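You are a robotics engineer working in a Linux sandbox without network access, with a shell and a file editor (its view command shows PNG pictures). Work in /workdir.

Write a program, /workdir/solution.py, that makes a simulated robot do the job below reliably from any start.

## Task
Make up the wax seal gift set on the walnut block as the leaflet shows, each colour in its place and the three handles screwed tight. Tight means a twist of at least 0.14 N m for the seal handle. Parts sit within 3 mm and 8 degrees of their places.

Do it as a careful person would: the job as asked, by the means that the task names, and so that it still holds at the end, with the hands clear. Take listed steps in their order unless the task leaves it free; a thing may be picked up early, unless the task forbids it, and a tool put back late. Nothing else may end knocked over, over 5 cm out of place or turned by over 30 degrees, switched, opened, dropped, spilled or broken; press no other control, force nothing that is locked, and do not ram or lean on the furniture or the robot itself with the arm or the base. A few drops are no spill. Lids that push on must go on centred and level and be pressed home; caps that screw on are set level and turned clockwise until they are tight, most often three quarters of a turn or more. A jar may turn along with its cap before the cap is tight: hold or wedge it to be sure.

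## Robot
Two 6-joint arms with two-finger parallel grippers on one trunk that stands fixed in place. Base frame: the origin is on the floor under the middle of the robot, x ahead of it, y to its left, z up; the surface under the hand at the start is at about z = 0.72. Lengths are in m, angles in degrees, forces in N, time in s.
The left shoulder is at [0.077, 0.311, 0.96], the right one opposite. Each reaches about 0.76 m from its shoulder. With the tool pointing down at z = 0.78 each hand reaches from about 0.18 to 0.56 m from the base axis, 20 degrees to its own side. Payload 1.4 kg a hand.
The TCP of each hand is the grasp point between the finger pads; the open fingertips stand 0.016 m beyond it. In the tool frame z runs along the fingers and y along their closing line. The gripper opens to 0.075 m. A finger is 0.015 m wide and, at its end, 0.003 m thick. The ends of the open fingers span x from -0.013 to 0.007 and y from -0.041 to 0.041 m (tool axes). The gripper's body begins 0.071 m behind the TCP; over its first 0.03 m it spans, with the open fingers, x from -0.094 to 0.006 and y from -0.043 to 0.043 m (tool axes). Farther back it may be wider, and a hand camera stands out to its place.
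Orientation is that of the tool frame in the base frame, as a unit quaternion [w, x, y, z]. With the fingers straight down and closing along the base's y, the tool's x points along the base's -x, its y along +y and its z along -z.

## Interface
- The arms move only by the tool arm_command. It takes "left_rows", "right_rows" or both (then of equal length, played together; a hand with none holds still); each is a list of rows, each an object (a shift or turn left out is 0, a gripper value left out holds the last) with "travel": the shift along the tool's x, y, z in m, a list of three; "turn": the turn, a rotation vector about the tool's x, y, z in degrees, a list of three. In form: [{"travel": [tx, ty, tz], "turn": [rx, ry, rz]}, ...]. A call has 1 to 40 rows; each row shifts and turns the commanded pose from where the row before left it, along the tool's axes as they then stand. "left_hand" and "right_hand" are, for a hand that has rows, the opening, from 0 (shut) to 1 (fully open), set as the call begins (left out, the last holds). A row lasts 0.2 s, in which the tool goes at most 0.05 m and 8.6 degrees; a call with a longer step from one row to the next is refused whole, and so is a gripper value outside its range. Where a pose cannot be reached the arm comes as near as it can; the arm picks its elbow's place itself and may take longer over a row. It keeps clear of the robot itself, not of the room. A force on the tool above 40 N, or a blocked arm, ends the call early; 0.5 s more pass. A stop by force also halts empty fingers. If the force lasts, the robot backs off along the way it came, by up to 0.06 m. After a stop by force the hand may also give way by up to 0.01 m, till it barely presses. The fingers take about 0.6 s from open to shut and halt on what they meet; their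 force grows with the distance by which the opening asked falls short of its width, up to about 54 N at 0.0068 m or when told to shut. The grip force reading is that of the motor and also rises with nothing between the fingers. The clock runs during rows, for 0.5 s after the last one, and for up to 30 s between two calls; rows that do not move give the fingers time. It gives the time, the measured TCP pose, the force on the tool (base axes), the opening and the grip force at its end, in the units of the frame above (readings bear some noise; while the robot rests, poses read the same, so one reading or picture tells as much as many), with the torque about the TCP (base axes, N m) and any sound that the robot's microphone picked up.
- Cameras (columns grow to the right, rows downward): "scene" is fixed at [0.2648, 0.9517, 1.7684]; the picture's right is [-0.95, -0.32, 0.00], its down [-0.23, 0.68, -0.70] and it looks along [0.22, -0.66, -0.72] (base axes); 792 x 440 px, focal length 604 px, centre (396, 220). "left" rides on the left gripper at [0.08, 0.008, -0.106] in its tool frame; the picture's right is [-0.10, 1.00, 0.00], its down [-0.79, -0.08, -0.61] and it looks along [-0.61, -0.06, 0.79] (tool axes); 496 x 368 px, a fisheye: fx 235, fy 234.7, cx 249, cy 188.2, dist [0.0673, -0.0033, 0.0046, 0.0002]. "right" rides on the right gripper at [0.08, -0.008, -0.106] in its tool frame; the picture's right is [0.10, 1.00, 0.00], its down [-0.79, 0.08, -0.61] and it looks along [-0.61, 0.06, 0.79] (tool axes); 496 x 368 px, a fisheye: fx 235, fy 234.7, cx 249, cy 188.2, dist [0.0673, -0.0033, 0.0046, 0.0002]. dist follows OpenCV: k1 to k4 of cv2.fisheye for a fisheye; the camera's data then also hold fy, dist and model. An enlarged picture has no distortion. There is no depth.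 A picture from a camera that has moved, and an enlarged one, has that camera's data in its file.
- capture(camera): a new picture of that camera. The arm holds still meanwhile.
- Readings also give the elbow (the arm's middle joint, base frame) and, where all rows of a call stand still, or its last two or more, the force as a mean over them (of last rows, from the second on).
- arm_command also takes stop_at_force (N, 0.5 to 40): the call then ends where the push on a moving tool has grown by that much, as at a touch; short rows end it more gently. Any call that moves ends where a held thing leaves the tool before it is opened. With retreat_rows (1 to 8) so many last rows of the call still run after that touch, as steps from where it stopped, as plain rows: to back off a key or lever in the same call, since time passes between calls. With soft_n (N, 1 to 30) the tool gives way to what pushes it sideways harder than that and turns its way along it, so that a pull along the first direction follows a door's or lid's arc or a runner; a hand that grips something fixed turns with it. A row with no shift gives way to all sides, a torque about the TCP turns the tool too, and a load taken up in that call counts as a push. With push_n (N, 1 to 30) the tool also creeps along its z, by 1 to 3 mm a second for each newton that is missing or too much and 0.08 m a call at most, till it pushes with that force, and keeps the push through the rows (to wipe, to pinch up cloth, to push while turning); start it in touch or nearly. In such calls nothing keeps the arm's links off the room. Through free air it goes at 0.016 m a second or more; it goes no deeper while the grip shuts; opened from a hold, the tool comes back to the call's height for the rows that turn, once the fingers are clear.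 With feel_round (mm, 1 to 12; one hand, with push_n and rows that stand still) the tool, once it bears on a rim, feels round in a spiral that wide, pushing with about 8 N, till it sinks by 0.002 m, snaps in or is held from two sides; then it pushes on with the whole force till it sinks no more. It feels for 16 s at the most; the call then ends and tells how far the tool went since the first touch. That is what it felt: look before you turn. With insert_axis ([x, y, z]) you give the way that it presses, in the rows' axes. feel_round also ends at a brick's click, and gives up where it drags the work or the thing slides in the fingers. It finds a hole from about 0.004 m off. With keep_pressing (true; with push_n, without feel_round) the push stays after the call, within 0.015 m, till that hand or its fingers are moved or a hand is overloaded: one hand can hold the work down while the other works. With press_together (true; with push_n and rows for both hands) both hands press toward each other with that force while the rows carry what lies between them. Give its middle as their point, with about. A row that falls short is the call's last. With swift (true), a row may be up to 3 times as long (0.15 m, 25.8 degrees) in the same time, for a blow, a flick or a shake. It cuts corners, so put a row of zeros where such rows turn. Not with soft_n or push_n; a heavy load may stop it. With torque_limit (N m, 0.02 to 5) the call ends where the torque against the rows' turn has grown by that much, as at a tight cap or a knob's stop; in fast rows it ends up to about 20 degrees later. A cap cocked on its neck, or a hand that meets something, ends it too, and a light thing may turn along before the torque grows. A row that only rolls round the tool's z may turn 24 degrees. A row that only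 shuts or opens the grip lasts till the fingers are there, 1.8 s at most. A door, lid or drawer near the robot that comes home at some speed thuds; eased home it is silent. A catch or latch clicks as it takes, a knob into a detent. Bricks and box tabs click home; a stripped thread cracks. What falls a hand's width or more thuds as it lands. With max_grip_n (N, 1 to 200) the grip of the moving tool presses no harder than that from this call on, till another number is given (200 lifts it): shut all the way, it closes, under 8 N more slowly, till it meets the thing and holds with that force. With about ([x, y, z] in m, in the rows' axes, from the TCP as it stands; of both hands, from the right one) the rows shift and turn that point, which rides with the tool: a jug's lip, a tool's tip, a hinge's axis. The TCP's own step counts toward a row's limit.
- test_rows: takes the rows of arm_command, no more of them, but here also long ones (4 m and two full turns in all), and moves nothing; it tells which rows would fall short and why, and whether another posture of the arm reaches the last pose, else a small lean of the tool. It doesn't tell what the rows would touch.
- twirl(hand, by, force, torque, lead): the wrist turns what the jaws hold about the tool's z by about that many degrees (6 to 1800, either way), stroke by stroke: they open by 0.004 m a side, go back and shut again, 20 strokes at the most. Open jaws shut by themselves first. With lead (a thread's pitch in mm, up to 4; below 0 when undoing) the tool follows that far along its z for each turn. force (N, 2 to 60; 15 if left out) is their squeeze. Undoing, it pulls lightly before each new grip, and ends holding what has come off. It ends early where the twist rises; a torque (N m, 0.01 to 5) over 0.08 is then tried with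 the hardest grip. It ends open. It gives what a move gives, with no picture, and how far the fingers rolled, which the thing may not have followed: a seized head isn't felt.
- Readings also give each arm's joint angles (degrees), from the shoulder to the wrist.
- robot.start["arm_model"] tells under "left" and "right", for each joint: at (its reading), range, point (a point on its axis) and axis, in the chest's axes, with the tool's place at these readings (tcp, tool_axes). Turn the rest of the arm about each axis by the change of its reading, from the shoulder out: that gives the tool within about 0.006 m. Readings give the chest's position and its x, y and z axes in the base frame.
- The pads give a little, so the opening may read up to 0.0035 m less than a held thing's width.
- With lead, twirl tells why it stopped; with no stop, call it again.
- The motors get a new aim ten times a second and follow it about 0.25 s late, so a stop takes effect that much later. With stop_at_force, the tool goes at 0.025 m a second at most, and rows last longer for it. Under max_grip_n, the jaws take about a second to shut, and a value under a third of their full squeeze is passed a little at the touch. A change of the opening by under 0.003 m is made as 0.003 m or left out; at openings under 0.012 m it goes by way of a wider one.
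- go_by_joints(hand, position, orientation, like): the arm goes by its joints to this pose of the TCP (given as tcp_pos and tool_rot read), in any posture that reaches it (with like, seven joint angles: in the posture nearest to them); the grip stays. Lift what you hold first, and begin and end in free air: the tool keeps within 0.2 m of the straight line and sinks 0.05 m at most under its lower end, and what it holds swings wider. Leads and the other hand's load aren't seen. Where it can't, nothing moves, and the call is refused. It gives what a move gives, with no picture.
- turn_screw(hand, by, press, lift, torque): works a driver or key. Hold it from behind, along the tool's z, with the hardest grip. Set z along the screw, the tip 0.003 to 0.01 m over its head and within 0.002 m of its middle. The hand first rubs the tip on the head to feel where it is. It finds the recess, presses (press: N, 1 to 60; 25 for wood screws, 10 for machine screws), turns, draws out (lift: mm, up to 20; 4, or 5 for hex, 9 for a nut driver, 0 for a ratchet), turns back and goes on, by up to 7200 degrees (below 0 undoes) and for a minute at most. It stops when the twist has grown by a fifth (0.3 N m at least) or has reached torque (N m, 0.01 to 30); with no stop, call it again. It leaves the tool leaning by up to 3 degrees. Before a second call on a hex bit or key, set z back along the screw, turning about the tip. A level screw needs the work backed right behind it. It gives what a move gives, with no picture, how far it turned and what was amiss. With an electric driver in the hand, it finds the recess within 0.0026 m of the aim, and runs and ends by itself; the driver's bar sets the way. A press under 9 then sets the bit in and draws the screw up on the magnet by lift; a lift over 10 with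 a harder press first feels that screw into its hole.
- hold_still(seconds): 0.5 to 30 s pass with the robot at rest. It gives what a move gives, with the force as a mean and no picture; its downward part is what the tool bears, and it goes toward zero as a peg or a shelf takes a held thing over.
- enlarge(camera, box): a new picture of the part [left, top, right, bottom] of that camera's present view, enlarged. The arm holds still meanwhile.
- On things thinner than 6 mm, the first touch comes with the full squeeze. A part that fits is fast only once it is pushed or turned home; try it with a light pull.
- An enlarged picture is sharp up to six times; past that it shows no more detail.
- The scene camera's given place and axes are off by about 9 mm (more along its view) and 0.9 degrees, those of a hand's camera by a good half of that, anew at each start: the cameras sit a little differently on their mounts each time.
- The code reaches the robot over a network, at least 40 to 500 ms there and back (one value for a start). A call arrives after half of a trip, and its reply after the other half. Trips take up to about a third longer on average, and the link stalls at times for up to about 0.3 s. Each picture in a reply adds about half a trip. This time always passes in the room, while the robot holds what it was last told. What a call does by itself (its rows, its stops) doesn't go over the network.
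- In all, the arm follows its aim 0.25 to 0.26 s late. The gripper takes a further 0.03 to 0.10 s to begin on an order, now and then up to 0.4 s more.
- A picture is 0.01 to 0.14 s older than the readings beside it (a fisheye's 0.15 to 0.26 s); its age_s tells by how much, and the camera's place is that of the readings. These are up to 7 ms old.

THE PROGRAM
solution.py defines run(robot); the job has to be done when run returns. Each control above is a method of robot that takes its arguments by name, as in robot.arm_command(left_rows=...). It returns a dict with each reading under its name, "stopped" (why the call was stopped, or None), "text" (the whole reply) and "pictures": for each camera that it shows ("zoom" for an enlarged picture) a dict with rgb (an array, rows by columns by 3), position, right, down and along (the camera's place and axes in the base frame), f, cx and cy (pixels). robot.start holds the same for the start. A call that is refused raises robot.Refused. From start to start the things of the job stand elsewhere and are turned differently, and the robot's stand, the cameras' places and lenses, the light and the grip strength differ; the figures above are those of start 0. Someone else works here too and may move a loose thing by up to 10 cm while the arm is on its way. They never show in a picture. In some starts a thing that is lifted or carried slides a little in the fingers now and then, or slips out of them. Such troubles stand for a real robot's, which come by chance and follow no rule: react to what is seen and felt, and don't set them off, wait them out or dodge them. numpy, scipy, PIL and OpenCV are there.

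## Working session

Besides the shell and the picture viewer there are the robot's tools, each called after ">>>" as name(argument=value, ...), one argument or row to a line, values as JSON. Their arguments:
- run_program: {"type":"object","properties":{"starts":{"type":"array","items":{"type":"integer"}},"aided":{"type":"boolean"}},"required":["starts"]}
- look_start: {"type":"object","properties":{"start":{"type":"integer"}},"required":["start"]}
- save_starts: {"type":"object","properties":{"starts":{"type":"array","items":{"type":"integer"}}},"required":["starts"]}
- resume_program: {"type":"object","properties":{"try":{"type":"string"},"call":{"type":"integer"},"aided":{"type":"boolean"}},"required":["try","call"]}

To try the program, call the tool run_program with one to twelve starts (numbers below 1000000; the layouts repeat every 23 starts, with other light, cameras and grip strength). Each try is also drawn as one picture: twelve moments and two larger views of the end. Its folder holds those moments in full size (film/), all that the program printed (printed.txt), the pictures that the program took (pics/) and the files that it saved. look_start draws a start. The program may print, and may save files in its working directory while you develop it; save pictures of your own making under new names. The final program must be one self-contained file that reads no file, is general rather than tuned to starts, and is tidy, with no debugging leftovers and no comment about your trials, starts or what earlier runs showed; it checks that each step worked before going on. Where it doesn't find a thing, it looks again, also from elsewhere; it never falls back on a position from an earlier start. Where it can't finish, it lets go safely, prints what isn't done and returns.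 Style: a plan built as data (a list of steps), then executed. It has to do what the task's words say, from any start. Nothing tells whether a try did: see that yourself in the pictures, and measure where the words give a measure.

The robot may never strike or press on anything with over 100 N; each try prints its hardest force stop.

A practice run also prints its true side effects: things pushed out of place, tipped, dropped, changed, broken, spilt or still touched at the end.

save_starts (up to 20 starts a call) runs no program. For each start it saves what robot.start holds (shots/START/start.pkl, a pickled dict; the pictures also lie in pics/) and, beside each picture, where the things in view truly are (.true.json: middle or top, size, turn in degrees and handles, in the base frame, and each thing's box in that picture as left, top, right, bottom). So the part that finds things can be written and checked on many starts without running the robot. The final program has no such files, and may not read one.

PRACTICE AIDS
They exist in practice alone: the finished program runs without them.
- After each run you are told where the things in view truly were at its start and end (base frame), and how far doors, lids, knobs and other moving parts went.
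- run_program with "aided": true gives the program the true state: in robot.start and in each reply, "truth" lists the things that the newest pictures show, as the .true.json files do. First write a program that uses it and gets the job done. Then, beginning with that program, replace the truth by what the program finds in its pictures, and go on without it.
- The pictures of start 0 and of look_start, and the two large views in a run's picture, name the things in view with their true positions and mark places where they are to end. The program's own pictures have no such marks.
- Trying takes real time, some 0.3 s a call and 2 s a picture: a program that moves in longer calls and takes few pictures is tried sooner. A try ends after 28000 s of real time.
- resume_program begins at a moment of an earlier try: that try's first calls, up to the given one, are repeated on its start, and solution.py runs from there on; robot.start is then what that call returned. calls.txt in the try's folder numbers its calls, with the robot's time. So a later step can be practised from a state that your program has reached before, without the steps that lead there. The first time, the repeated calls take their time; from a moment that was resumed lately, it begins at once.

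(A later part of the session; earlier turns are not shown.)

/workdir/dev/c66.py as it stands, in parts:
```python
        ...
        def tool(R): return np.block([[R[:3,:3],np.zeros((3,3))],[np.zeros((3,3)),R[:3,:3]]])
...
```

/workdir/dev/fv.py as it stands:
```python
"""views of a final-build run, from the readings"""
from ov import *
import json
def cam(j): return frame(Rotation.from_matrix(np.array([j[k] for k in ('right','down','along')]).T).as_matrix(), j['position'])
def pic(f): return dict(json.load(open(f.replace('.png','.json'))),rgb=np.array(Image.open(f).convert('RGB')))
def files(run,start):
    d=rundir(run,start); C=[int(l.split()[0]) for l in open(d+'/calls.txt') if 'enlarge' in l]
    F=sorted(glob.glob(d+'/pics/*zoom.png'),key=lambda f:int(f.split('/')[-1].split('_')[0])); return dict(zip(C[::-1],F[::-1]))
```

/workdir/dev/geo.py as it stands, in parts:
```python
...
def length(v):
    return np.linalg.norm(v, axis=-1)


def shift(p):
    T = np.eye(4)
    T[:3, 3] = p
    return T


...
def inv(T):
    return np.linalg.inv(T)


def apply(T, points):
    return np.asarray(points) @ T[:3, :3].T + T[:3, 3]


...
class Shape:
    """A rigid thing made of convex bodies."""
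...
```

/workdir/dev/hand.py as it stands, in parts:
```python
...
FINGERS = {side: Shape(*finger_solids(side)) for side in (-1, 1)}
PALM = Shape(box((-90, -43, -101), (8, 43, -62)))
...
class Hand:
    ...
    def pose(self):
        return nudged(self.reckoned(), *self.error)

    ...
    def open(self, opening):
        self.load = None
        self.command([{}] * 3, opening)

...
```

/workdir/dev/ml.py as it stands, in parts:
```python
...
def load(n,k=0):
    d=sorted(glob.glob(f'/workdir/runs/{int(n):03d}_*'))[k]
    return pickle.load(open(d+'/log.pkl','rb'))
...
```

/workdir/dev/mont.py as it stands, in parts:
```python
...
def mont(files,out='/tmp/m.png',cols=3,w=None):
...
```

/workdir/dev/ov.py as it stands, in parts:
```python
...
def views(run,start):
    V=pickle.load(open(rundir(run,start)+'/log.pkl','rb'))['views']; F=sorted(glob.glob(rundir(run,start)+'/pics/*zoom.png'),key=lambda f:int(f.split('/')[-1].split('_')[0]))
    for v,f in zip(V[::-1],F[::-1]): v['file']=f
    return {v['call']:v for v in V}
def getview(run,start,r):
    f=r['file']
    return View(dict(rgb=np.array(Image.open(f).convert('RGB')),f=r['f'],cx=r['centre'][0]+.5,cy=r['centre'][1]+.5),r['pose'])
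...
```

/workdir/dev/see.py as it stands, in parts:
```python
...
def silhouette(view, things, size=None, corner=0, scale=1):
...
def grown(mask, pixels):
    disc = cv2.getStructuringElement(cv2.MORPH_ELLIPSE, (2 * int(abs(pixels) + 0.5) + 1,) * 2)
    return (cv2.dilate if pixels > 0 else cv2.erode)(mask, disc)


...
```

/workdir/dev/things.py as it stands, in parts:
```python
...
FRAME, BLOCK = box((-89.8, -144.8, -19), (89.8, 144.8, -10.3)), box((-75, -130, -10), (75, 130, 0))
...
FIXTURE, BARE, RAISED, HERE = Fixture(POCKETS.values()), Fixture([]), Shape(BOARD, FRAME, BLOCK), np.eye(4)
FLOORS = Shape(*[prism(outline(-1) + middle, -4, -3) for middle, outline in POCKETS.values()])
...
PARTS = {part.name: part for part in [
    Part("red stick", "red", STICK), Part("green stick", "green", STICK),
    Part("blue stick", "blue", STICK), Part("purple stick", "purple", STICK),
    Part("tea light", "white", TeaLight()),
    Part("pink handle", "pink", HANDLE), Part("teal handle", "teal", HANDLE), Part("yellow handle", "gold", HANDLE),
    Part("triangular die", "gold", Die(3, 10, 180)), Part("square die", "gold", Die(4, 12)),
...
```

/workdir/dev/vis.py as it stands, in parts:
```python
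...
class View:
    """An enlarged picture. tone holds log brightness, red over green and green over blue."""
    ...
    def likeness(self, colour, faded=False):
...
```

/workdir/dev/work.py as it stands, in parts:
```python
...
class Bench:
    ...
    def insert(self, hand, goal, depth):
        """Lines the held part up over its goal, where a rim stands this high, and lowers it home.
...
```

>>> run_program(
  starts=[304,305,306,307,308,309,310,311,312,313,314,315],
)

```text
start 304: the program ran to its end; ended at 1637 s after 879 calls; force stops 0; side effects: none; picture: runs/059_start304/film.png
truly, at the start (base frame, m): square seal die middle [0.628, -0.286, 0.741], turned -38.0 degrees; hexagonal seal die middle [0.614, -0.364, 0.741], turned -111.0 degrees; triangular seal die middle [0.509, -0.332, 0.741], turned 164.0 degrees; sealing wax stick middle [0.46, 0.315, 0.727], turned -84.0 degrees; sealing wax stick middle [0.594, 0.301, 0.735], turned -53.0 degrees; sealing wax stick middle [0.426, 0.079, 0.736], turned -87.0 degrees; sealing wax stick middle [0.492, 0.213, 0.736], turned -29.0 degrees; tea light middle [0.376, 0.186, 0.728], turned -57.0 degrees; seal handle middle [0.602, -0.296, 0.741], turned -161.0 degrees; seal handle middle [0.389, -0.306, 0.738], turned 119.0 degrees; seal handle middle [0.464, -0.417, 0.741], turned -104.0 degrees; embossing roller carrier plate middle [0.66, 0.715, 0.865], slid to 0.0 (shut 0.0, open 0.25); folded blue t-shirt middle [0.29, -0.847, 0.751], turned -89.0 degrees; round stamp middle [0.46, -0.77, 0.736], turned -90.0 degrees; folded blue t-shirt middle [0.294, -0.854, 0.73], turned -91.0 degrees
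truly, at the end (base frame, m): square seal die middle [0.552, -0.114, 0.753], turned -3.0 degrees; hexagonal seal die middle [0.552, -0.174, 0.753], turned -95.0 degrees; triangular seal die middle [0.489, -0.114, 0.753], turned -92.0 degrees; sealing wax stick middle [0.516, 0.031, 0.748], turned -90.0 degrees; sealing wax stick middle [0.517, 0.001, 0.748], turned -90.0 degrees; sealing wax stick middle [0.517, -0.029, 0.748], turned -90.0 degrees; sealing wax stick middle [0.517, -0.059, 0.748], turned -90.0 degrees; tea light middle [0.481, -0.173, 0.749], turned -80.0 degrees; seal handle middle [0.552, -0.114, 0.795], turned 6.0 degrees; seal handle middle [0.552, -0.174, 0.795], turned -142.0 degrees; seal handle middle [0.484, -0.114, 0.795], turned -121.0 degrees; round stamp middle [0.46, -0.77, 0.736], turned -90.0 degrees
truly, parts that move: embossing roller carrier plate slides from 0 (shut) to 250 (open) mm: 0 at the start, 0 to 0 on the way, 0 at the end
Setback on the way to the green stick in slot 2: the green stick has slipped

start 305: the program ran to its end; ended at 1843 s after 946 calls; force stops 0; side effects: none; picture: runs/059_start305/film.png
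truly, at the start (base frame, m): square seal die middle [0.513, -0.353, 0.739], turned -141.0 degrees; hexagonal seal die middle [0.596, -0.356, 0.738], turned -116.0 degrees; triangular seal die middle [0.656, -0.207, 0.727], turned -77.0 degrees; sealing wax stick middle [0.625, 0.2, 0.736], turned 172.0 degrees; sealing wax stick middle [0.506, 0.247, 0.736], turned 10.0 degrees; sealing wax stick middle [0.379, 0.382, 0.727], turned 161.0 degrees; sealing wax stick middle [0.563, 0.359, 0.736], turned -124.0 degrees; tea light middle [0.58, 0.215, 0.737], turned 88.0 degrees; seal handle middle [0.394, -0.238, 0.739], turned -115.0 degrees; seal handle middle [0.507, -0.274, 0.741], turned 15.0 degrees; seal handle middle [0.537, -0.174, 0.745], turned -159.0 degrees; folded blue t-shirt middle [0.29, -0.747, 0.751], turned -89.0 degrees; folded blue t-shirt middle [0.294, -0.754, 0.73], turned -91.0 degrees; round stamp middle [0.46, -0.67, 0.736], turned -90.0 degrees
truly, at the end (base frame, m): square seal die middle [0.552, -0.014, 0.753], turned -3.0 degrees; hexagonal seal die middle [0.552, -0.074, 0.753], turned 25.0 degrees; triangular seal die middle [0.489, -0.014, 0.753], turned -92.0 degrees; sealing wax stick middle [0.516, 0.131, 0.748], turned -90.0 degrees; sealing wax stick middle [0.516, 0.101, 0.748], turned 90.0 degrees; sealing wax stick middle [0.516, 0.071, 0.748], turned 90.0 degrees; sealing wax stick middle [0.517, 0.041, 0.748], turned -90.0 degrees; tea light middle [0.481, -0.071, 0.749], turned 62.0 degrees; seal handle middle [0.552, -0.014, 0.795], turned -171.0 degrees; seal handle middle [0.552, -0.074, 0.795], turned -147.0 degrees; seal handle middle [0.484, -0.014, 0.795], turned -126.0 degrees; round stamp middle [0.46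, -0.67, 0.736], turned -90.0 degrees; folded blue t-shirt middle [0.29, -0.747, 0.751], turned -89.0 degrees; folded blue t-shirt middle [0.294, -0.754, 0.73], turned -91.0 degrees

start 306: the program ran to its end; ended at 1629 s after 938 calls; force stops 0; side effects: none; picture: runs/059_start306/film.png
truly, at the start (base frame, m): square seal die middle [0.388, -0.412, 0.732], turned 141.0 degrees; hexagonal seal die middle [0.514, -0.41, 0.737], turned -96.0 degrees; triangular seal die middle [0.442, -0.383, 0.741], turned 69.0 degrees; sealing wax stick middle [0.436, 0.245, 0.736], turned 50.0 degrees; sealing wax stick middle [0.378, 0.114, 0.726], turned 1.0 degrees; sealing wax stick middle [0.447, 0.354, 0.735], turned 36.0 degrees; sealing wax stick middle [0.396, -0.032, 0.736], turned 150.0 degrees; tea light middle [0.603, 0.331, 0.737], turned 147.0 degrees; seal handle middle [0.638, -0.282, 0.738], turned 88.0 degrees; seal handle middle [0.645, -0.118, 0.736], turned 19.0 degrees; seal handle middle [0.561, -0.452, 0.732], turned -160.0 degrees
truly, at the end (base frame, m): square seal die middle [0.552, -0.064, 0.753], turned 87.0 degrees; hexagonal seal die middle [0.552, -0.124, 0.753], turned -35.0 degrees; triangular seal die middle [0.482, -0.068, 0.753], turned 148.0 degrees; sealing wax stick middle [0.517, 0.081, 0.748], turned 90.0 degrees; sealing wax stick middle [0.517, 0.051, 0.748], turned 90.0 degrees; sealing wax stick middle [0.517, 0.021, 0.748], turned 90.0 degrees; sealing wax stick middle [0.517, -0.008, 0.748], turned 90.0 degrees; tea light middle [0.481, -0.122, 0.749], turned 112.0 degrees; seal handle middle [0.552, -0.064, 0.795], turned 47.0 degrees; seal handle middle [0.552, -0.124, 0.795],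 turned -167.0 degrees; seal handle middle [0.484, -0.064, 0.795], turned -40.0 degrees; round stamp middle [0.46, -0.72, 0.736], turned -90.0 degrees; folded blue t-shirt middle [0.29, -0.797, 0.751], turned -89.0 degrees; folded blue t-shirt middle [0.294, -0.804, 0.73], turned -91.0 degrees

start 307: the program ran to its end; ended at 1637 s after 926 calls; force stops 0; side effects: none; picture: runs/059_start307/film.png
truly, at the start (base frame, m): square seal die middle [0.423, -0.366, 0.732], turned 38.0 degrees; hexagonal seal die middle [0.648, -0.039, 0.737], turned 97.0 degrees; triangular seal die middle [0.628, 0.113, 0.741], turned -83.0 degrees; sealing wax stick middle [0.418, 0.303, 0.736], turned 85.0 degrees; sealing wax stick middle [0.513, 0.272, 0.736], turned -176.0 degrees; sealing wax stick middle [0.5, 0.367, 0.736], turned 134.0 degrees; sealing wax stick middle [0.375, 0.395, 0.727], turned 163.0 degrees; tea light middle [0.604, 0.264, 0.737], turned -147.0 degrees; seal handle middle [0.419, -0.274, 0.741], turned -138.0 degrees; seal handle middle [0.43, -0.22, 0.741], turned -111.0 degrees; seal handle middle [0.529, -0.27, 0.743], turned -154.0 degrees; walnut gift block middle [0.515, 0.025, 0.738], turned -90.0 degrees; seal set kit board middle [0.515, 0.025, 0.732], turned -90.0 degrees
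truly, at the end (base frame, m): square seal die middle [0.552, -0.014, 0.753], turned 177.0 degrees; hexagonal seal die middle [0.552, -0.074, 0.753], turned -95.0 degrees; triangular seal die middle [0.489, -0.014, 0.753], turned -92.0 degrees; sealing wax stick middle [0.516, 0.131, 0.748], turned 90.0 degrees; sealing wax stick middle [0.516, 0.101, 0.748], turned -90.0 degrees; sealing wax stick middle [0.517, 0.071, 0.748], turned 90.0 degrees; sealing wax stick middle [0.517, 0.041, 0.748], turned 90.0 degrees; tea light middle [0.48, -0.073, 0.749], turned 168.0 degrees; seal handle middle [0.552, -0.014, 0.795], turned -109.0 degrees; seal handle middle [0.552, -0.074, 0.795], turned -103.0 degrees; seal handle middle [0.484, -0.014, 0.795], turned 140.0 degrees; round stamp middle [0.46, -0.67, 0.736], turned -90.0 degrees; folded blue t-shirt middle [0.29, -0.747, 0.751], turned -89.0 degrees; folded blue t-shirt middle [0.294, -0.754, 0.73], turned -91.0 degrees

start 308: the program ran to its end; ended at 1951 s after 1022 calls; force stops 0; side effects: none; picture: runs/059_start308/film.png
truly, at the start (base frame, m): square seal die middle [0.613, -0.263, 0.741], turned 133.0 degrees; hexagonal seal die middle [0.428, -0.148, 0.741], turned -24.0 degrees; triangular seal die middle [0.371, 0.122, 0.732], turned 66.0 degrees; sealing wax stick middle [0.53, 0.33, 0.736], turned -92.0 degrees; sealing wax stick middle [0.382, 0.199, 0.734], turned 32.0 degrees; sealing wax stick middle [0.375, 0.401, 0.726], turned 40.0 degrees; sealing wax stick middle [0.467, 0.392, 0.736], turned 145.0 degrees; tea light middle [0.56, 0.375, 0.737], turned -84.0 degrees; seal handle middle [0.503, -0.245, 0.743], turned -175.0 degrees; seal handle middle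 [0.488, -0.156, 0.741], turned -23.0 degrees; seal handle middle [0.737, -0.053, 0.732], turned 7.0 degrees; walnut gift block middle [0.515, 0.025, 0.738], turned -90.0 degrees; seal set kit board middle [0.515, 0.025, 0.732], turned -90.0 degrees; folded blue t-shirt middle [0.29, -0.747, 0.751], turned -89.0 degrees; round stamp middle [0.46, -0.67, 0.736], turned -90.0 degrees; folded blue t-shirt middle [0.294, -0.754, 0.73], turned -91.0 degrees
truly, at the end (base frame, m): square seal die middle [0.553, -0.016, 0.753], turned 87.0 degrees; hexagonal seal die middle [0.553, -0.076, 0.753], turned -95.0 degrees; triangular seal die middle [0.482, -0.02, 0.753], turned 148.0 degrees; sealing wax stick middle [0.517, 0.129, 0.748], turned -90.0 degrees; sealing wax stick middle [0.517, 0.1, 0.748], turned 90.0 degrees; sealing wax stick middle [0.518, 0.069, 0.748], turned -90.0 degrees; sealing wax stick middle [0.516, 0.039, 0.748], turned 90.0 degrees; tea light middle [0.48, -0.074, 0.749], turned -121.0 degrees; seal handle middle [0.553, -0.016, 0.795], turned -103.0 degrees; seal handle middle [0.553, -0.076, 0.795], turned -3.0 degrees; seal handle middle [0.485, -0.016, 0.795], turned 116.0 degrees; folded blue t-shirt middle [0.29, -0.747, 0.751], turned -89.0 degrees; round stamp middle [0.46, -0.67, 0.736], turned -90.0 degrees; folded blue t-shirt middle [0.294, -0.754, 0.73], turned -91.0 degrees

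start 309: the program ran to its end; ended at 1658 s after 914 calls; force stops 0; side effects: none; picture: runs/059_start309/film.png
truly, at the start (base frame, m): square seal die middle [0.397, -0.039, 0.741], turned 130.0 degrees; hexagonal seal die middle [0.378, -0.215, 0.732], turned 137.0 degrees; triangular seal die middle [0.447, -0.245, 0.741], turned -139.0 degrees; sealing wax stick middle [0.465, 0.415, 0.736], turned -85.0 degrees; sealing wax stick middle [0.494, 0.328, 0.736], turned -104.0 degrees; sealing wax stick middle [0.381, 0.345, 0.734], turned 67.0 degrees; sealing wax stick middle [0.375, 0.219, 0.734], turned -105.0 degrees; tea light middle [0.507, 0.493, 0.737], turned -117.0 degrees; seal handle middle [0.588, -0.309, 0.732], turned 123.0 degrees; seal handle middle [0.714, -0.033, 0.732], turned -99.0 degrees; seal handle middle [0.387, 0.081, 0.736], turned 143.0 degrees; walnut gift block middle [0.515, 0.125, 0.738], turned -90.0 degrees; seal set kit board middle [0.515, 0.125, 0.732], turned -90.0 degrees
truly, at the end (base frame, m): square seal die middle [0.553, 0.084, 0.753], turned 177.0 degrees; hexagonal seal die middle [0.553, 0.024, 0.753], turned 85.0 degrees; triangular seal die middle [0.49, 0.084, 0.753], turned -92.0 degrees; sealing wax stick middle [0.516, 0.229, 0.748], turned -90.0 degrees; sealing wax stick middle [0.517, 0.2, 0.748], turned -90.0 degrees; sealing wax stick middle [0.516, 0.169, 0.748], turned 90.0 degrees; sealing wax stick middle [0.518, 0.139, 0.748], turned -90.0 degrees; tea light middle [0.481, 0.026, 0.749], turned 140.0 degrees; seal handle middle [0.553, 0.084, 0.795], turned 133.0 degrees; seal handle middle [0.553, 0.024, 0.795], turned -58.0 degrees; seal handle middle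 [0.485, 0.084, 0.795], turned 98.0 degrees; folded blue t-shirt middle [0.29, -0.647, 0.751], turned -89.0 degrees; folded blue t-shirt middle [0.294, -0.654, 0.73], turned -91.0 degrees; round stamp middle [0.46, -0.57, 0.736], turned -90.0 degrees; walnut gift block middle [0.517, 0.124, 0.738], turned -90.0 degrees

start 310: the program ran to its end; ended at 2054 s after 1116 calls; force stops 0; side effects: none; picture: runs/059_start310/film.png
truly, at the start (base frame, m): square seal die middle [0.459, 0.029, 0.741], turned 2.0 degrees; hexagonal seal die middle [0.511, -0.04, 0.741], turned 149.0 degrees; triangular seal die middle [0.431, 0.129, 0.737], turned -119.0 degrees; sealing wax stick middle [0.426, 0.361, 0.726], turned 154.0 degrees; sealing wax stick middle [0.547, 0.32, 0.736], turned 79.0 degrees; sealing wax stick middle [0.559, 0.513, 0.734], turned -1.0 degrees; sealing wax stick middle [0.644, 0.502, 0.735], turned -139.0 degrees; tea light middle [0.504, 0.504, 0.734], turned 125.0 degrees; seal handle middle [0.562, -0.168, 0.741], turned 9.0 degrees; seal handle middle [0.427, -0.268, 0.732], turned -129.0 degrees; seal handle middle [0.73, -0.101, 0.732], turned 48.0 degrees; folded blue t-shirt middle [0.34, -0.647, 0.751], turned -89.0 degrees; round stamp middle [0.51, -0.57, 0.736], turned -90.0 degrees; folded blue t-shirt middle [0.344, -0.654, 0.73], turned -91.0 degrees; walnut gift block middle [0.565, 0.125, 0.738], turned -90.0 degrees; seal set kit board middle [0.565, 0.125, 0.732], turned -90.0 degrees
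truly, at the end (base frame, m): square seal die middle [0.603, 0.084, 0.753], turned 87.0 degrees; hexagonal seal die middle [0.603, 0.024, 0.753], turned -155.0 degrees; triangular seal die middle [0.54, 0.084, 0.753], turned -92.0 degrees; sealing wax stick middle [0.567, 0.228, 0.748], turned 90.0 degrees; sealing wax stick middle [0.567, 0.198, 0.748], turned 90.0 degrees; sealing wax stick middle [0.567, 0.169, 0.748], turned -90.0 degrees; sealing wax stick middle [0.567, 0.139, 0.748], turned -90.0 degrees; tea light middle [0.531, 0.026, 0.749], turned -20.0 degrees; seal handle middle [0.603, 0.084, 0.795], turned -115.0 degrees; seal handle middle [0.603, 0.024, 0.795], turned 83.0 degrees; seal handle middle [0.535, 0.084, 0.795], turned 22.0 degrees; folded blue t-shirt middle [0.34, -0.647, 0.751], turned -89.0 degrees; folded blue t-shirt middle [0.344, -0.654, 0.73], turned -91.0 degrees; round stamp middle [0.51, -0.57, 0.736], turned -90.0 degrees
Setback on the way to the red stick in slot 1: the red stick has slipped

start 311: the program ran to its end; ended at 2010 s after 942 calls; force stops 0; side effects: none; picture: runs/059_start311/film.png
truly, at the start (base frame, m): square seal die middle [0.368, -0.011, 0.732], turned 105.0 degrees; hexagonal seal die middle [0.48, -0.206, 0.741], turned 106.0 degrees; triangular seal die middle [0.39, -0.306, 0.732], turned -17.0 degrees; sealing wax stick middle [0.432, 0.284, 0.736], turned -173.0 degrees; sealing wax stick middle [0.555, 0.347, 0.736], turned 179.0 degrees; sealing wax stick middle [0.429, 0.438, 0.736], turned -149.0 degrees; sealing wax stick middle [0.587, 0.429, 0.736], turned 94.0 degrees; tea light middle [0.402, 0.169, 0.737], turned -120.0 degrees; seal handle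 middle [0.526, -0.257, 0.743], turned -150.0 degrees; seal handle middle [0.514, -0.394, 0.732], turned -64.0 degrees; seal handle middle [0.473, -0.094, 0.741], turned -114.0 degrees; round stamp middle [0.46, -0.62, 0.736], turned -90.0 degrees; folded blue t-shirt middle [0.29, -0.697, 0.751], turned -89.0 degrees; folded blue t-shirt middle [0.294, -0.704, 0.73], turned -91.0 degrees; walnut gift block middle [0.515, 0.075, 0.738], turned -90.0 degrees; seal set kit board middle [0.515, 0.075, 0.732], turned -90.0 degrees
truly, at the end (base frame, m): square seal die middle [0.553, 0.034, 0.753], turned 177.0 degrees; hexagonal seal die middle [0.553, -0.026, 0.753], turned 85.0 degrees; triangular seal die middle [0.482, 0.03, 0.753], turned 148.0 degrees; sealing wax stick middle [0.518, 0.179, 0.748], turned -90.0 degrees; sealing wax stick middle [0.517, 0.15, 0.748], turned 90.0 degrees; sealing wax stick middle [0.518, 0.119, 0.748], turned -90.0 degrees; sealing wax stick middle [0.518, 0.09, 0.748], turned 90.0 degrees; tea light middle [0.481, -0.024, 0.749], turned 170.0 degrees; seal handle middle [0.553, 0.034, 0.795], turned -83.0 degrees; seal handle middle [0.553, -0.026, 0.795], turned -113.0 degrees; seal handle middle [0.485, 0.034, 0.795], turned -80.0 degrees; round stamp middle [0.46, -0.62, 0.736], turned -90.0 degrees; folded blue t-shirt middle [0.29, -0.697, 0.751], turned -89.0 degrees; folded blue t-shirt middle [0.294, -0.704, 0.73], turned -91.0 degrees

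start 312: the program ran to its end; ended at 1770 s after 965 calls; force stops 0; side effects: none; picture: runs/059_start312/film.png
truly, at the start (base frame, m): square seal die middle [0.396, -0.363, 0.737], turned -138.0 degrees; hexagonal seal die middle [0.501, -0.297, 0.741], turned -133.0 degrees; triangular seal die middle [0.499, -0.241, 0.741], turned -157.0 degrees; sealing wax stick middle [0.385, 0.301, 0.735], turned -77.0 degrees; sealing wax stick middle [0.398, 0.261, 0.736], turned -94.0 degrees; sealing wax stick middle [0.557, 0.219, 0.736], turned 28.0 degrees; sealing wax stick middle [0.449, 0.414, 0.726], turned -103.0 degrees; tea light middle [0.612, 0.336, 0.737], turned 18.0 degrees; seal handle middle [0.698, -0.218, 0.732], turned -68.0 degrees; seal handle middle [0.479, -0.367, 0.732], turned -104.0 degrees; seal handle middle [0.439, -0.139, 0.741], turned 137.0 degrees; walnut gift block middle [0.515, 0.025, 0.738], turned -90.0 degrees; seal set kit board middle [0.515, 0.025, 0.732], turned -90.0 degrees
truly, at the end (base frame, m): square seal die middle [0.553, -0.014, 0.753], turned -3.0 degrees; hexagonal seal die middle [0.553, -0.074, 0.753], turned -155.0 degrees; triangular seal die middle [0.49, -0.014, 0.753], turned -92.0 degrees; sealing wax stick middle [0.517, 0.131, 0.748], turned -90.0 degrees; sealing wax stick middle [0.516, 0.102, 0.748], turned -90.0 degrees; sealing wax stick middle [0.517, 0.072, 0.748], turned 90.0 degrees; sealing wax stick middle [0.517, 0.041, 0.748], turned -90.0 degrees; tea light middle [0.48, -0.071, 0.749], turned -30.0 degrees; seal handle middle [0.553, -0.014, 0.795], turned -62.0 degrees; seal handle middle [0.553, -0.074, 0.795], turned -78.0 degrees; seal handle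 middle [0.485, -0.014, 0.795], turned -124.0 degrees; round stamp middle [0.46, -0.67, 0.736], turned -90.0 degrees; folded blue t-shirt middle [0.29, -0.747, 0.751], turned -89.0 degrees; folded blue t-shirt middle [0.294, -0.754, 0.73], turned -91.0 degrees

start 313: the program ran to its end; ended at 1831 s after 1073 calls; force stops 0; side effects: none; picture: runs/059_start313/film.png
truly, at the start (base frame, m): square seal die middle [0.437, -0.214, 0.739], turned 137.0 degrees; hexagonal seal die middle [0.665, -0.154, 0.741], turned 123.0 degrees; triangular seal die middle [0.561, -0.265, 0.732], turned -177.0 degrees; sealing wax stick middle [0.426, 0.439, 0.734], turned -84.0 degrees; sealing wax stick middle [0.629, 0.486, 0.736], turned -50.0 degrees; sealing wax stick middle [0.51, 0.509, 0.727], turned 93.0 degrees; sealing wax stick middle [0.459, 0.302, 0.736], turned -173.0 degrees; tea light middle [0.591, 0.29, 0.737], turned 105.0 degrees; seal handle middle [0.46, -0.043, 0.741], turned -87.0 degrees; seal handle middle [0.438, 0.033, 0.736], turned 113.0 degrees; seal handle middle [0.662, -0.08, 0.741], turned -36.0 degrees; folded blue t-shirt middle [0.34, -0.647, 0.751], turned -89.0 degrees; walnut gift block middle [0.565, 0.125, 0.738], turned -90.0 degrees; seal set kit board middle [0.565, 0.125, 0.732], turned -90.0 degrees; folded blue t-shirt middle [0.344, -0.654, 0.73], turned -91.0 degrees; round stamp middle [0.51, -0.57, 0.736], turned -90.0 degrees
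truly, at the end (base frame, m): square seal die middle [0.603, 0.084, 0.753], turned 177.0 degrees; hexagonal seal die middle [0.603, 0.024, 0.753], turned 146.0 degrees; triangular seal die middle [0.54, 0.083, 0.753], turned -92.0 degrees; sealing wax stick middle [0.568, 0.228, 0.748], turned -90.0 degrees; sealing wax stick middle [0.568, 0.199, 0.748], turned -90.0 degrees; sealing wax stick middle [0.568, 0.169, 0.748], turned 90.0 degrees; sealing wax stick middle [0.567, 0.138, 0.748], turned -90.0 degrees; tea light middle [0.532, 0.026, 0.749], turned 70.0 degrees; seal handle middle [0.603, 0.084, 0.795], turned 91.0 degrees; seal handle middle [0.603, 0.024, 0.795], turned 142.0 degrees; seal handle middle [0.535, 0.084, 0.795], turned -37.0 degrees; folded blue t-shirt middle [0.34, -0.647, 0.751], turned -89.0 degrees; folded blue t-shirt middle [0.344, -0.654, 0.73], turned -91.0 degrees; round stamp middle [0.51, -0.57, 0.736], turned -90.0 degrees
Setback on the way to the tea light in the round pocket: the fingers have missed the tea light

start 314: the program ran to its end; ended at 3470 s after 1646 calls; force stops 0; side effects: none; picture: runs/059_start314/film.png
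truly, at the start (base frame, m): square seal die middle [0.651, -0.201, 0.732], turned -79.0 degrees; hexagonal seal die middle [0.439, -0.05, 0.741], turned 39.0 degrees; triangular seal die middle [0.389, -0.139, 0.74], turned -37.0 degrees; sealing wax stick middle [0.587, 0.35, 0.736], turned 99.0 degrees; sealing wax stick middle [0.419, 0.311, 0.736], turned -110.0 degrees; sealing wax stick middle [0.454, 0.409, 0.736], turned 162.0 degrees; sealing wax stick middle [0.561, 0.293, 0.736], turned 71.0 degrees; tea light middle [0.55, 0.472, 0.737], turned -107.0 degrees; seal handle middle [0.649, -0.013, 0.738], turned 22.0 degrees; seal handle middle [0.59, -0.126, 0.743], turned 55.0 degrees; seal handle middle [0.273, -0.262, 0.732], turned -169.0 degrees; walnut gift block middle [0.515, 0.125, 0.738], turned -90.0 degrees; seal set kit board middle [0.515, 0.125, 0.732], turned -90.0 degrees
truly, at the end (base frame, m): square seal die middle [0.553, 0.085, 0.753], turned -3.0 degrees; hexagonal seal die middle [0.552, 0.025, 0.753], turned -35.0 degrees; triangular seal die middle [0.482, 0.09, 0.753], turned 28.0 degrees; sealing wax stick middle [0.516, 0.231, 0.748], turned 90.0 degrees; sealing wax stick middle [0.517, 0.201, 0.748], turned -90.0 degrees; sealing wax stick middle [0.517, 0.171, 0.748], turned 90.0 degrees; sealing wax stick middle [0.517, 0.141, 0.748], turned 90.0 degrees; tea light middle [0.551, 0.472, 0.737], turned -107.0 degrees; seal handle middle [0.553, 0.085, 0.795], turned -99.0 degrees; seal handle middle [0.552, 0.025, 0.795], turned -136.0 degrees; seal handle middle [0.485, 0.085, 0.795], turned 89.0 degrees; round stamp middle [0.46, -0.57, 0.736], turned -90.0 degrees; folded blue t-shirt middle [0.29, -0.647,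 0.751], turned -89.0 degrees; folded blue t-shirt middle [0.294, -0.654, 0.73], turned -91.0 degrees; walnut gift block middle [0.517, 0.125, 0.738], turned -90.0 degrees; seal set kit board middle [0.516, 0.125, 0.732], turned -90.0 degrees
truly, parts that move: embossing roller carrier plate slides from 0 (shut) to 250 (open) mm: 0 at the start, 0 to 0 on the way, 0 at the end
Setback on the way to the tea light in the round pocket: the tea light was not found
Setback on the way to the tea light in the round pocket: the tea light was not found
Setback on the way to the tea light in the round pocket: the tea light was not found
Setback on the way to the tea light in the round pocket: the tea light was not found
Setback on the way to the tea light in the round pocket: the tea light was not found
Setback on the way to the tea light in the round pocket: the tea light was not found
Setback on the way to the tea light in the round pocket: the tea light was not found
Setback on the way to the tea light in the round pocket: the tea light was not found
Setback on the way to the pink handle tight on the hexagonal die: the pink handle has slipped
Setback on the way to the tea light in the round pocket: the tea light was not found
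Setback on the way to the tea light in the round pocket: the tea light was not found
Setback on the way to the tea light in the round pocket: the tea light was not found
Setback on the way to the tea light in the round pocket: the tea light was not found
Not done: the tea light in the round pocket

start 315: the program ran to its end; ended at 2034 s after 1057 calls; force stops 0; side effects: none; picture: runs/059_start315/film.png
truly, at the start (base frame, m): square seal die middle [0.669, 0.001, 0.741], turned 178.0 degrees; hexagonal seal die middle [0.483, -0.119, 0.741], turned 158.0 degrees; triangular seal die middle [0.454, 0.09, 0.741], turned 171.0 degrees; sealing wax stick middle [0.562, 0.358, 0.736], turned 88.0 degrees; sealing wax stick middle [0.679, 0.336, 0.736], turned 12.0 degrees; sealing wax stick middle [0.634, 0.428, 0.736], turned -94.0 degrees; sealing wax stick middle [0.423, 0.22, 0.726], turned 13.0 degrees; tea light middle [0.542, 0.255, 0.737], turned 90.0 degrees; seal handle middle [0.418, -0.24, 0.732], turned -174.0 degrees; seal handle middle [0.508, -0.248, 0.741], turned 170.0 degrees; seal handle middle [0.473, -0.297, 0.739], turned -17.0 degrees; walnut gift block middle [0.565, 0.075, 0.738], turned -90.0 degrees; seal set kit board middle [0.565, 0.075, 0.732], turned -90.0 degrees
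truly, at the end (base frame, m): square seal die middle [0.603, 0.034, 0.753], turned 177.0 degrees; hexagonal seal die middle [0.603, -0.026, 0.753], turned -155.0 degrees; triangular seal die middle [0.54, 0.034, 0.753], turned -92.0 degrees; sealing wax stick middle [0.568, 0.18, 0.748], turned 90.0 degrees; sealing wax stick middle [0.566, 0.149, 0.748], turned 90.0 degrees; sealing wax stick middle [0.566, 0.12, 0.748], turned -90.0 degrees; sealing wax stick middle [0.568, 0.09, 0.748], turned 90.0 degrees; tea light middle [0.532, -0.023, 0.749], turned 51.0 degrees; seal handle middle [0.603, 0.034, 0.795], turned 152.0 degrees; seal handle middle [0.603, -0.026, 0.795], turned -98.0 degrees; seal handle middle [0.535, 0.034, 0.795], turned -160.0 degrees; folded blue t-shirt middle [0.34, -0.697, 0.751], turned -89.0 degrees; folded blue t-shirt middle [0.344, -0.704, 0.73], turned -91.0 degrees; round stamp middle [0.51, -0.62, 0.736], turned -90.0 degrees
```

```bash
cd /workdir/dev; cat fp.py; ls ../runs/059_start314 ../runs/059_start314/pics | head -30; grep -c enlarge ../runs/059_start314/calls.txt; cat > c125.py <<'E'
"""pictures of 059/314 that should show the tea light"""
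from fv import *
F=files(59,314); P=np.array([.55,.472,.745]); ims=[]; keep=[]
for c in sorted(F):
    j=json.load(open(F[c].replace('.png','.json'))); T=cam(j); l=apply(inv(T),P)
    px=l[:2]/l[2]*j['f']+[j['cx'],j['cy']]
    if l[2]>0 and (px>0).all() and px[0]<2*j['cx'] and px[1]<2*j['cy']:
        keep.append((c,round(float(length(l)),2)))
        if len(ims)<12:
            im=Image.open(F[c]).convert('RGB').resize((400,400)); ImageDraw.Draw(im).text((3,15),'call %d d%.2f'%keep[-1],fill=(255,0,0)); ims.append(np.array(im))
print(keep); mont(ims,cols=4,w=400)
E
OMP_NUM_THREADS=1 python3 c125.py
```

```text
"""fp.py RUN START lo hi [cols w]: pictures of a final-build run by call number"""
import sys,glob; from mont import mont
from PIL import Image, ImageDraw; import numpy as np
d='/workdir/runs/%03d_start%s'%(int(sys.argv[1]),sys.argv[2]); lo,hi=int(sys.argv[3]),int(sys.argv[4])
C=[int(l.split()[0]) for l in open(d+'/calls.txt') if 'enlarge' in l]
F=sorted(glob.glob(d+'/pics/*zoom.png'),key=lambda f:int(f.split('/')[-1].split('_')[0])); ims=[]
for c,f in zip(C[::-1],F[::-1]):
    if lo<=c<=hi:
        im=Image.open(f).convert('RGB').resize((520,520)); ImageDraw.Draw(im).text((3,15),str(c),fill=(255,0,0)); ims.append(np.array(im))
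print(len(C),len(F),len(ims)); mont(ims[::-1],cols=int(sys.argv[5]) if len(sys.argv)>5 else 5,w=int(sys.argv[6]) if len(sys.argv)>6 else None)
../runs/059_start314:
calls.txt
film
film.png
pics
printed.txt
solution.py

../runs/059_start314/pics:
000_left.json
000_left.png
000_right.json
000_right.png
000_scene.json
000_scene.png
006_zoom.json
006_zoom.png
010_zoom.json
010_zoom.png
014_zoom.json
014_zoom.png
018_zoom.json
018_zoom.png
023_zoom.json
023_zoom.png
027_zoom.json
027_zoom.png
032_zoom.json
032_zoom.png
037_zoom.json
342
[(5, 0.46), (29, 0.63), (32, 0.52), (40, 0.3), (43, 0.45), (122, 0.24), (125, 0.25), (133, 0.25), (183, 0.3), (186, 0.43), (189, 0.51), (212, 0.31), (215, 0.46), (245, 0.3), (248, 0.43), (251, 0.51), (273, 0.31), (276, 0.46), (305, 0.3), (308, 0.43), (311, 0.51), (336, 0.31), (339, 0.46), (369, 0.3), (372, 0.43), (375, 0.51), (398, 0.31), (401, 0.46), (432, 0.3), (435, 0.43), (438, 0.51), (463, 0.31), (466, 0.46), (497, 0.3), (500, 0.43), (503, 0.51), (526, 0.31), (530, 0.46), (560, 0.3), (563, 0.43), (567, 0.51), (593, 0.31), (597, 0.46), (626, 0.3), (629, 0.43), (633, 0.51), (658, 0.31), (662, 0.46), (704, 0.51), (710, 0.5), (720, 0.66), (728, 0.66), (802, 0.79), (831, 0.53), (834, 0.52), (837, 0.52), (1045, 0.59), (1048, 0.58), (1051, 0.58), (1067, 0.58), (1203, 0.57), (1223, 0.54), (1226, 0.53), (1229, 0.52), (1398, 0.3), (1401, 0.43), (1404, 0.51), (1427, 0.31), (1430, 0.46), (1459, 0.3), (1463, 0.43), (1466, 0.51), (1489, 0.31), (1492, 0.46), (1522, 0.3), (1526, 0.43), (1529, 0.51), (1552, 0.31), (1556, 0.46), (1587, 0.3), (1590, 0.43), (1593, 0.51), (1619, 0.31), (1622, 0.46)]
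```

View /tmp/m.png

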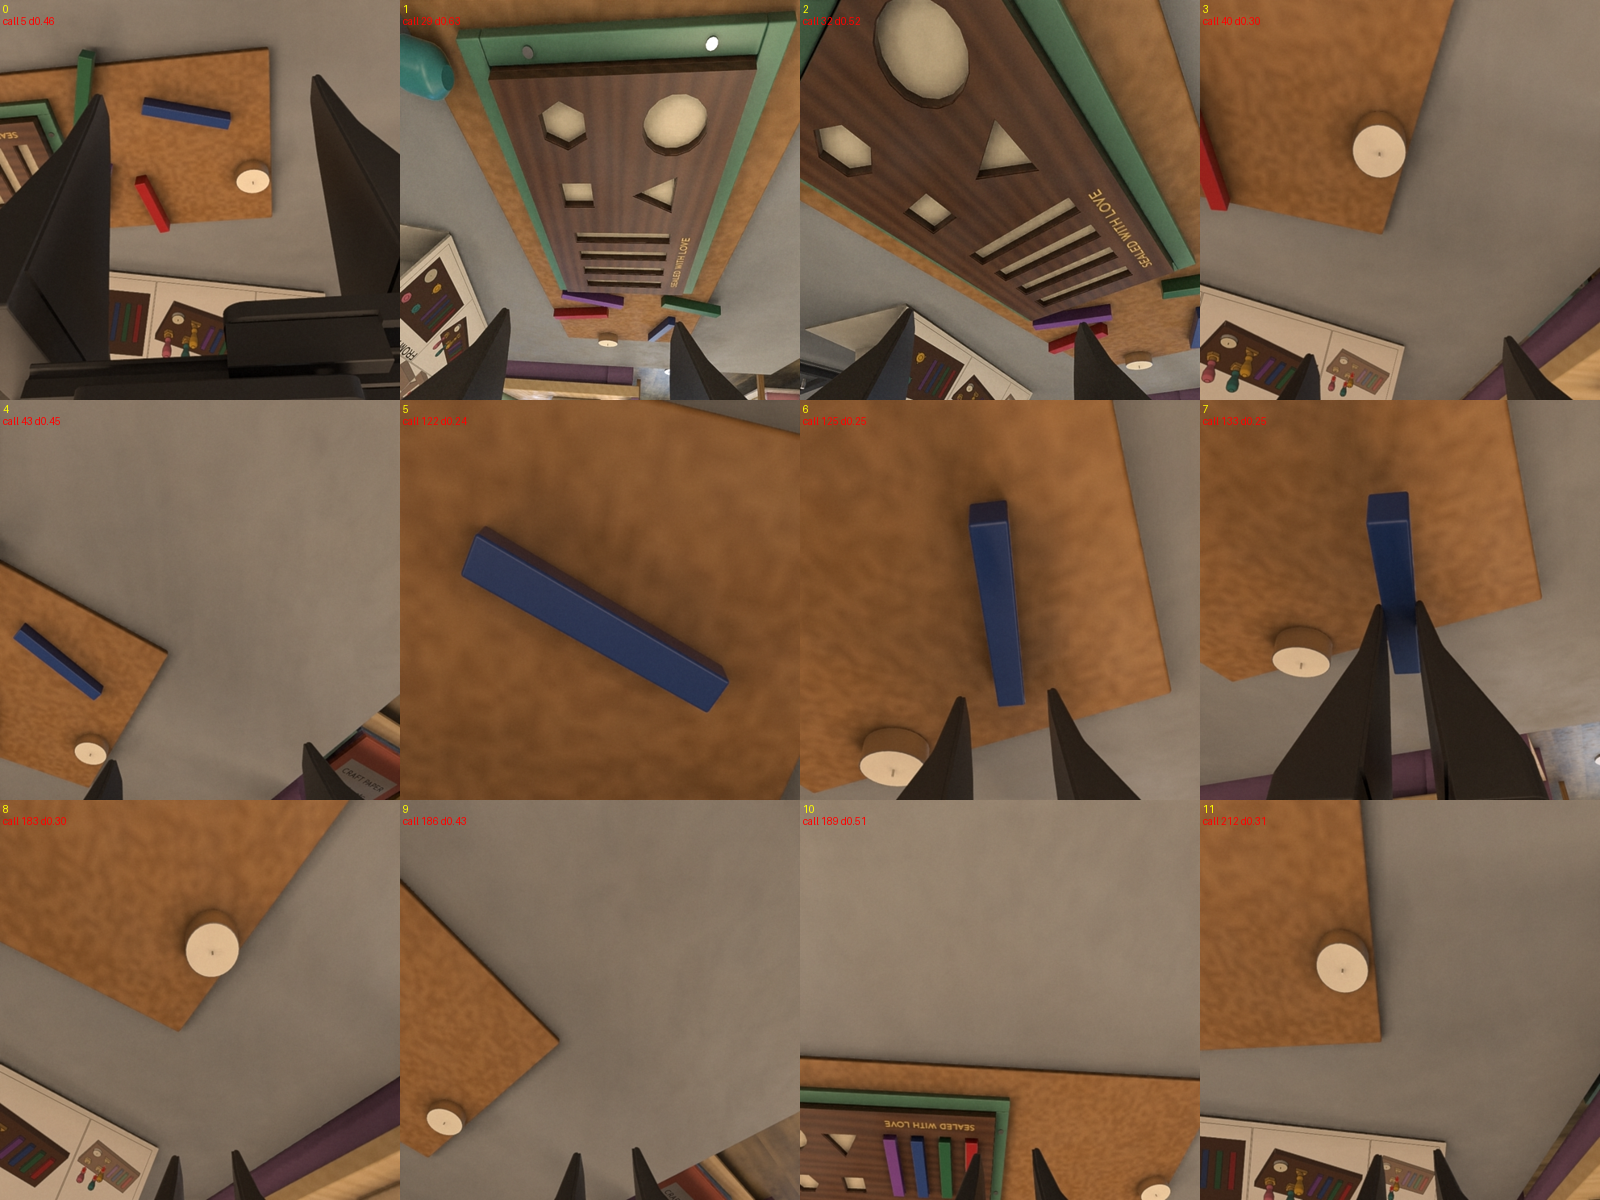

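```bash
cd /workdir/dev; cat > c126.py <<'E'
"""tones of pocket floors, walnut, cork, table and parts, per start and camera"""
from fv import *
import gc,sys
def med(v,mask): 
    m=mask>0
    return np.median(v.tone[m],0) if m.sum()>150 else None
rows={}
runs=[int(a) for a in sys.argv[2:]]
for run in runs:
  for d in sorted(glob.glob('/workdir/runs/%03d_start*'%run)):
    if not os.path.exists(d+'/log.pkl'): continue
    start=d.split('start')[-1]; gc.collect(); V=views(run,start)
    for c,r in V.items():
        if 'file' not in r: continue
        I=[(n,T,q) for n,T,q in r['items'] if q>.45 and not r['load'] and n not in r.get('placed',{})]
        early=c<64 and r.get('shown',0)>.25
        if not I and not early: continue
        v=getview(0,0,r); tool=v.pose@inv(r['mount'])
        grip=grown(silhouette(v,[(FINGERS[s],tool@shift(s*Y*r['width']/2)) for s in (-1,1)]+[(PALM,tool)]),8); free=1-grip
        R=rows.setdefault((start,r['hand']),{})
        def add(k,m):
            t=med(v,m*free)
            if t is not None: R.setdefault(k,[]).append(t)
        if early:
            floors=grown(silhouette(v,[(FLOORS,HERE)]),-3); blk=silhouette(v,[(Shape(BLOCK),HERE)]); fr=silhouette(v,[(Shape(FRAME,BLOCK),HERE)]); bd=silhouette(v,[(RAISED,HERE)])
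            add('floor',floors*(v.likeness('pale')>.5)); add('walnut',grown(blk,-8)*(1-grown(floors,10))); add('cork',grown(bd,-5)*(1-grown(fr,5))); add('table',grown(bd,40)*(1-grown(bd,10)))
        for n,T,q in I: add(n,grown(silhouette(v,[(PARTS[n].form.skin,T)]),-3))
        del v
pickle.dump(rows,open(sys.argv[1],'wb'))
E
export OMP_NUM_THREADS=1; (python3 c126.py /tmp/t1.pkl 38 39 40 41 42 &) ; time python3 c126.py /tmp/t2.pkl 44 45 46 47 48 50; cat > /tmp/a.py <<'E'
import sys; sys.path.insert(0,'/workdir/dev')
from fv import *
F=files(59,314)
for c,pts in ((40,dict(tea=(370,150),cork=(250,60),table=(500,150))),(183,dict(tea=(215,145),cork=(100,60),table=(300,250)))):
    v=View(pic(F[c]),HERE); k=v.rgb.shape[0]/400
    if c==40: pts=dict(tea=(170,150),cork=(90,60),table=(300,150))
    for n,(x,y) in pts.items(): print(c,n,v.tone[int(y*k)-5:int(y*k)+5,int(x*k)-5:int(x*k)+5].mean((0,1)),v.rgb[int(y*k),int(x*k)])
E
python3 /tmp/a.py
```

```text
40 tea [5.26 0.33 0.33] [209 175 137]
40 cork [4.69 0.79 0.76] [146  93  51]
40 table [4.85 0.25 0.21] [128 110  94]
183 tea [5.29 0.33 0.35] [221 186 145]
183 cork [4.68 0.78 0.75] [142  91  49]
183 table [4.83 0.25 0.22] [123 106  90]
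real	0m56.278s
user	0m47.693s
sys	0m3.801s
```

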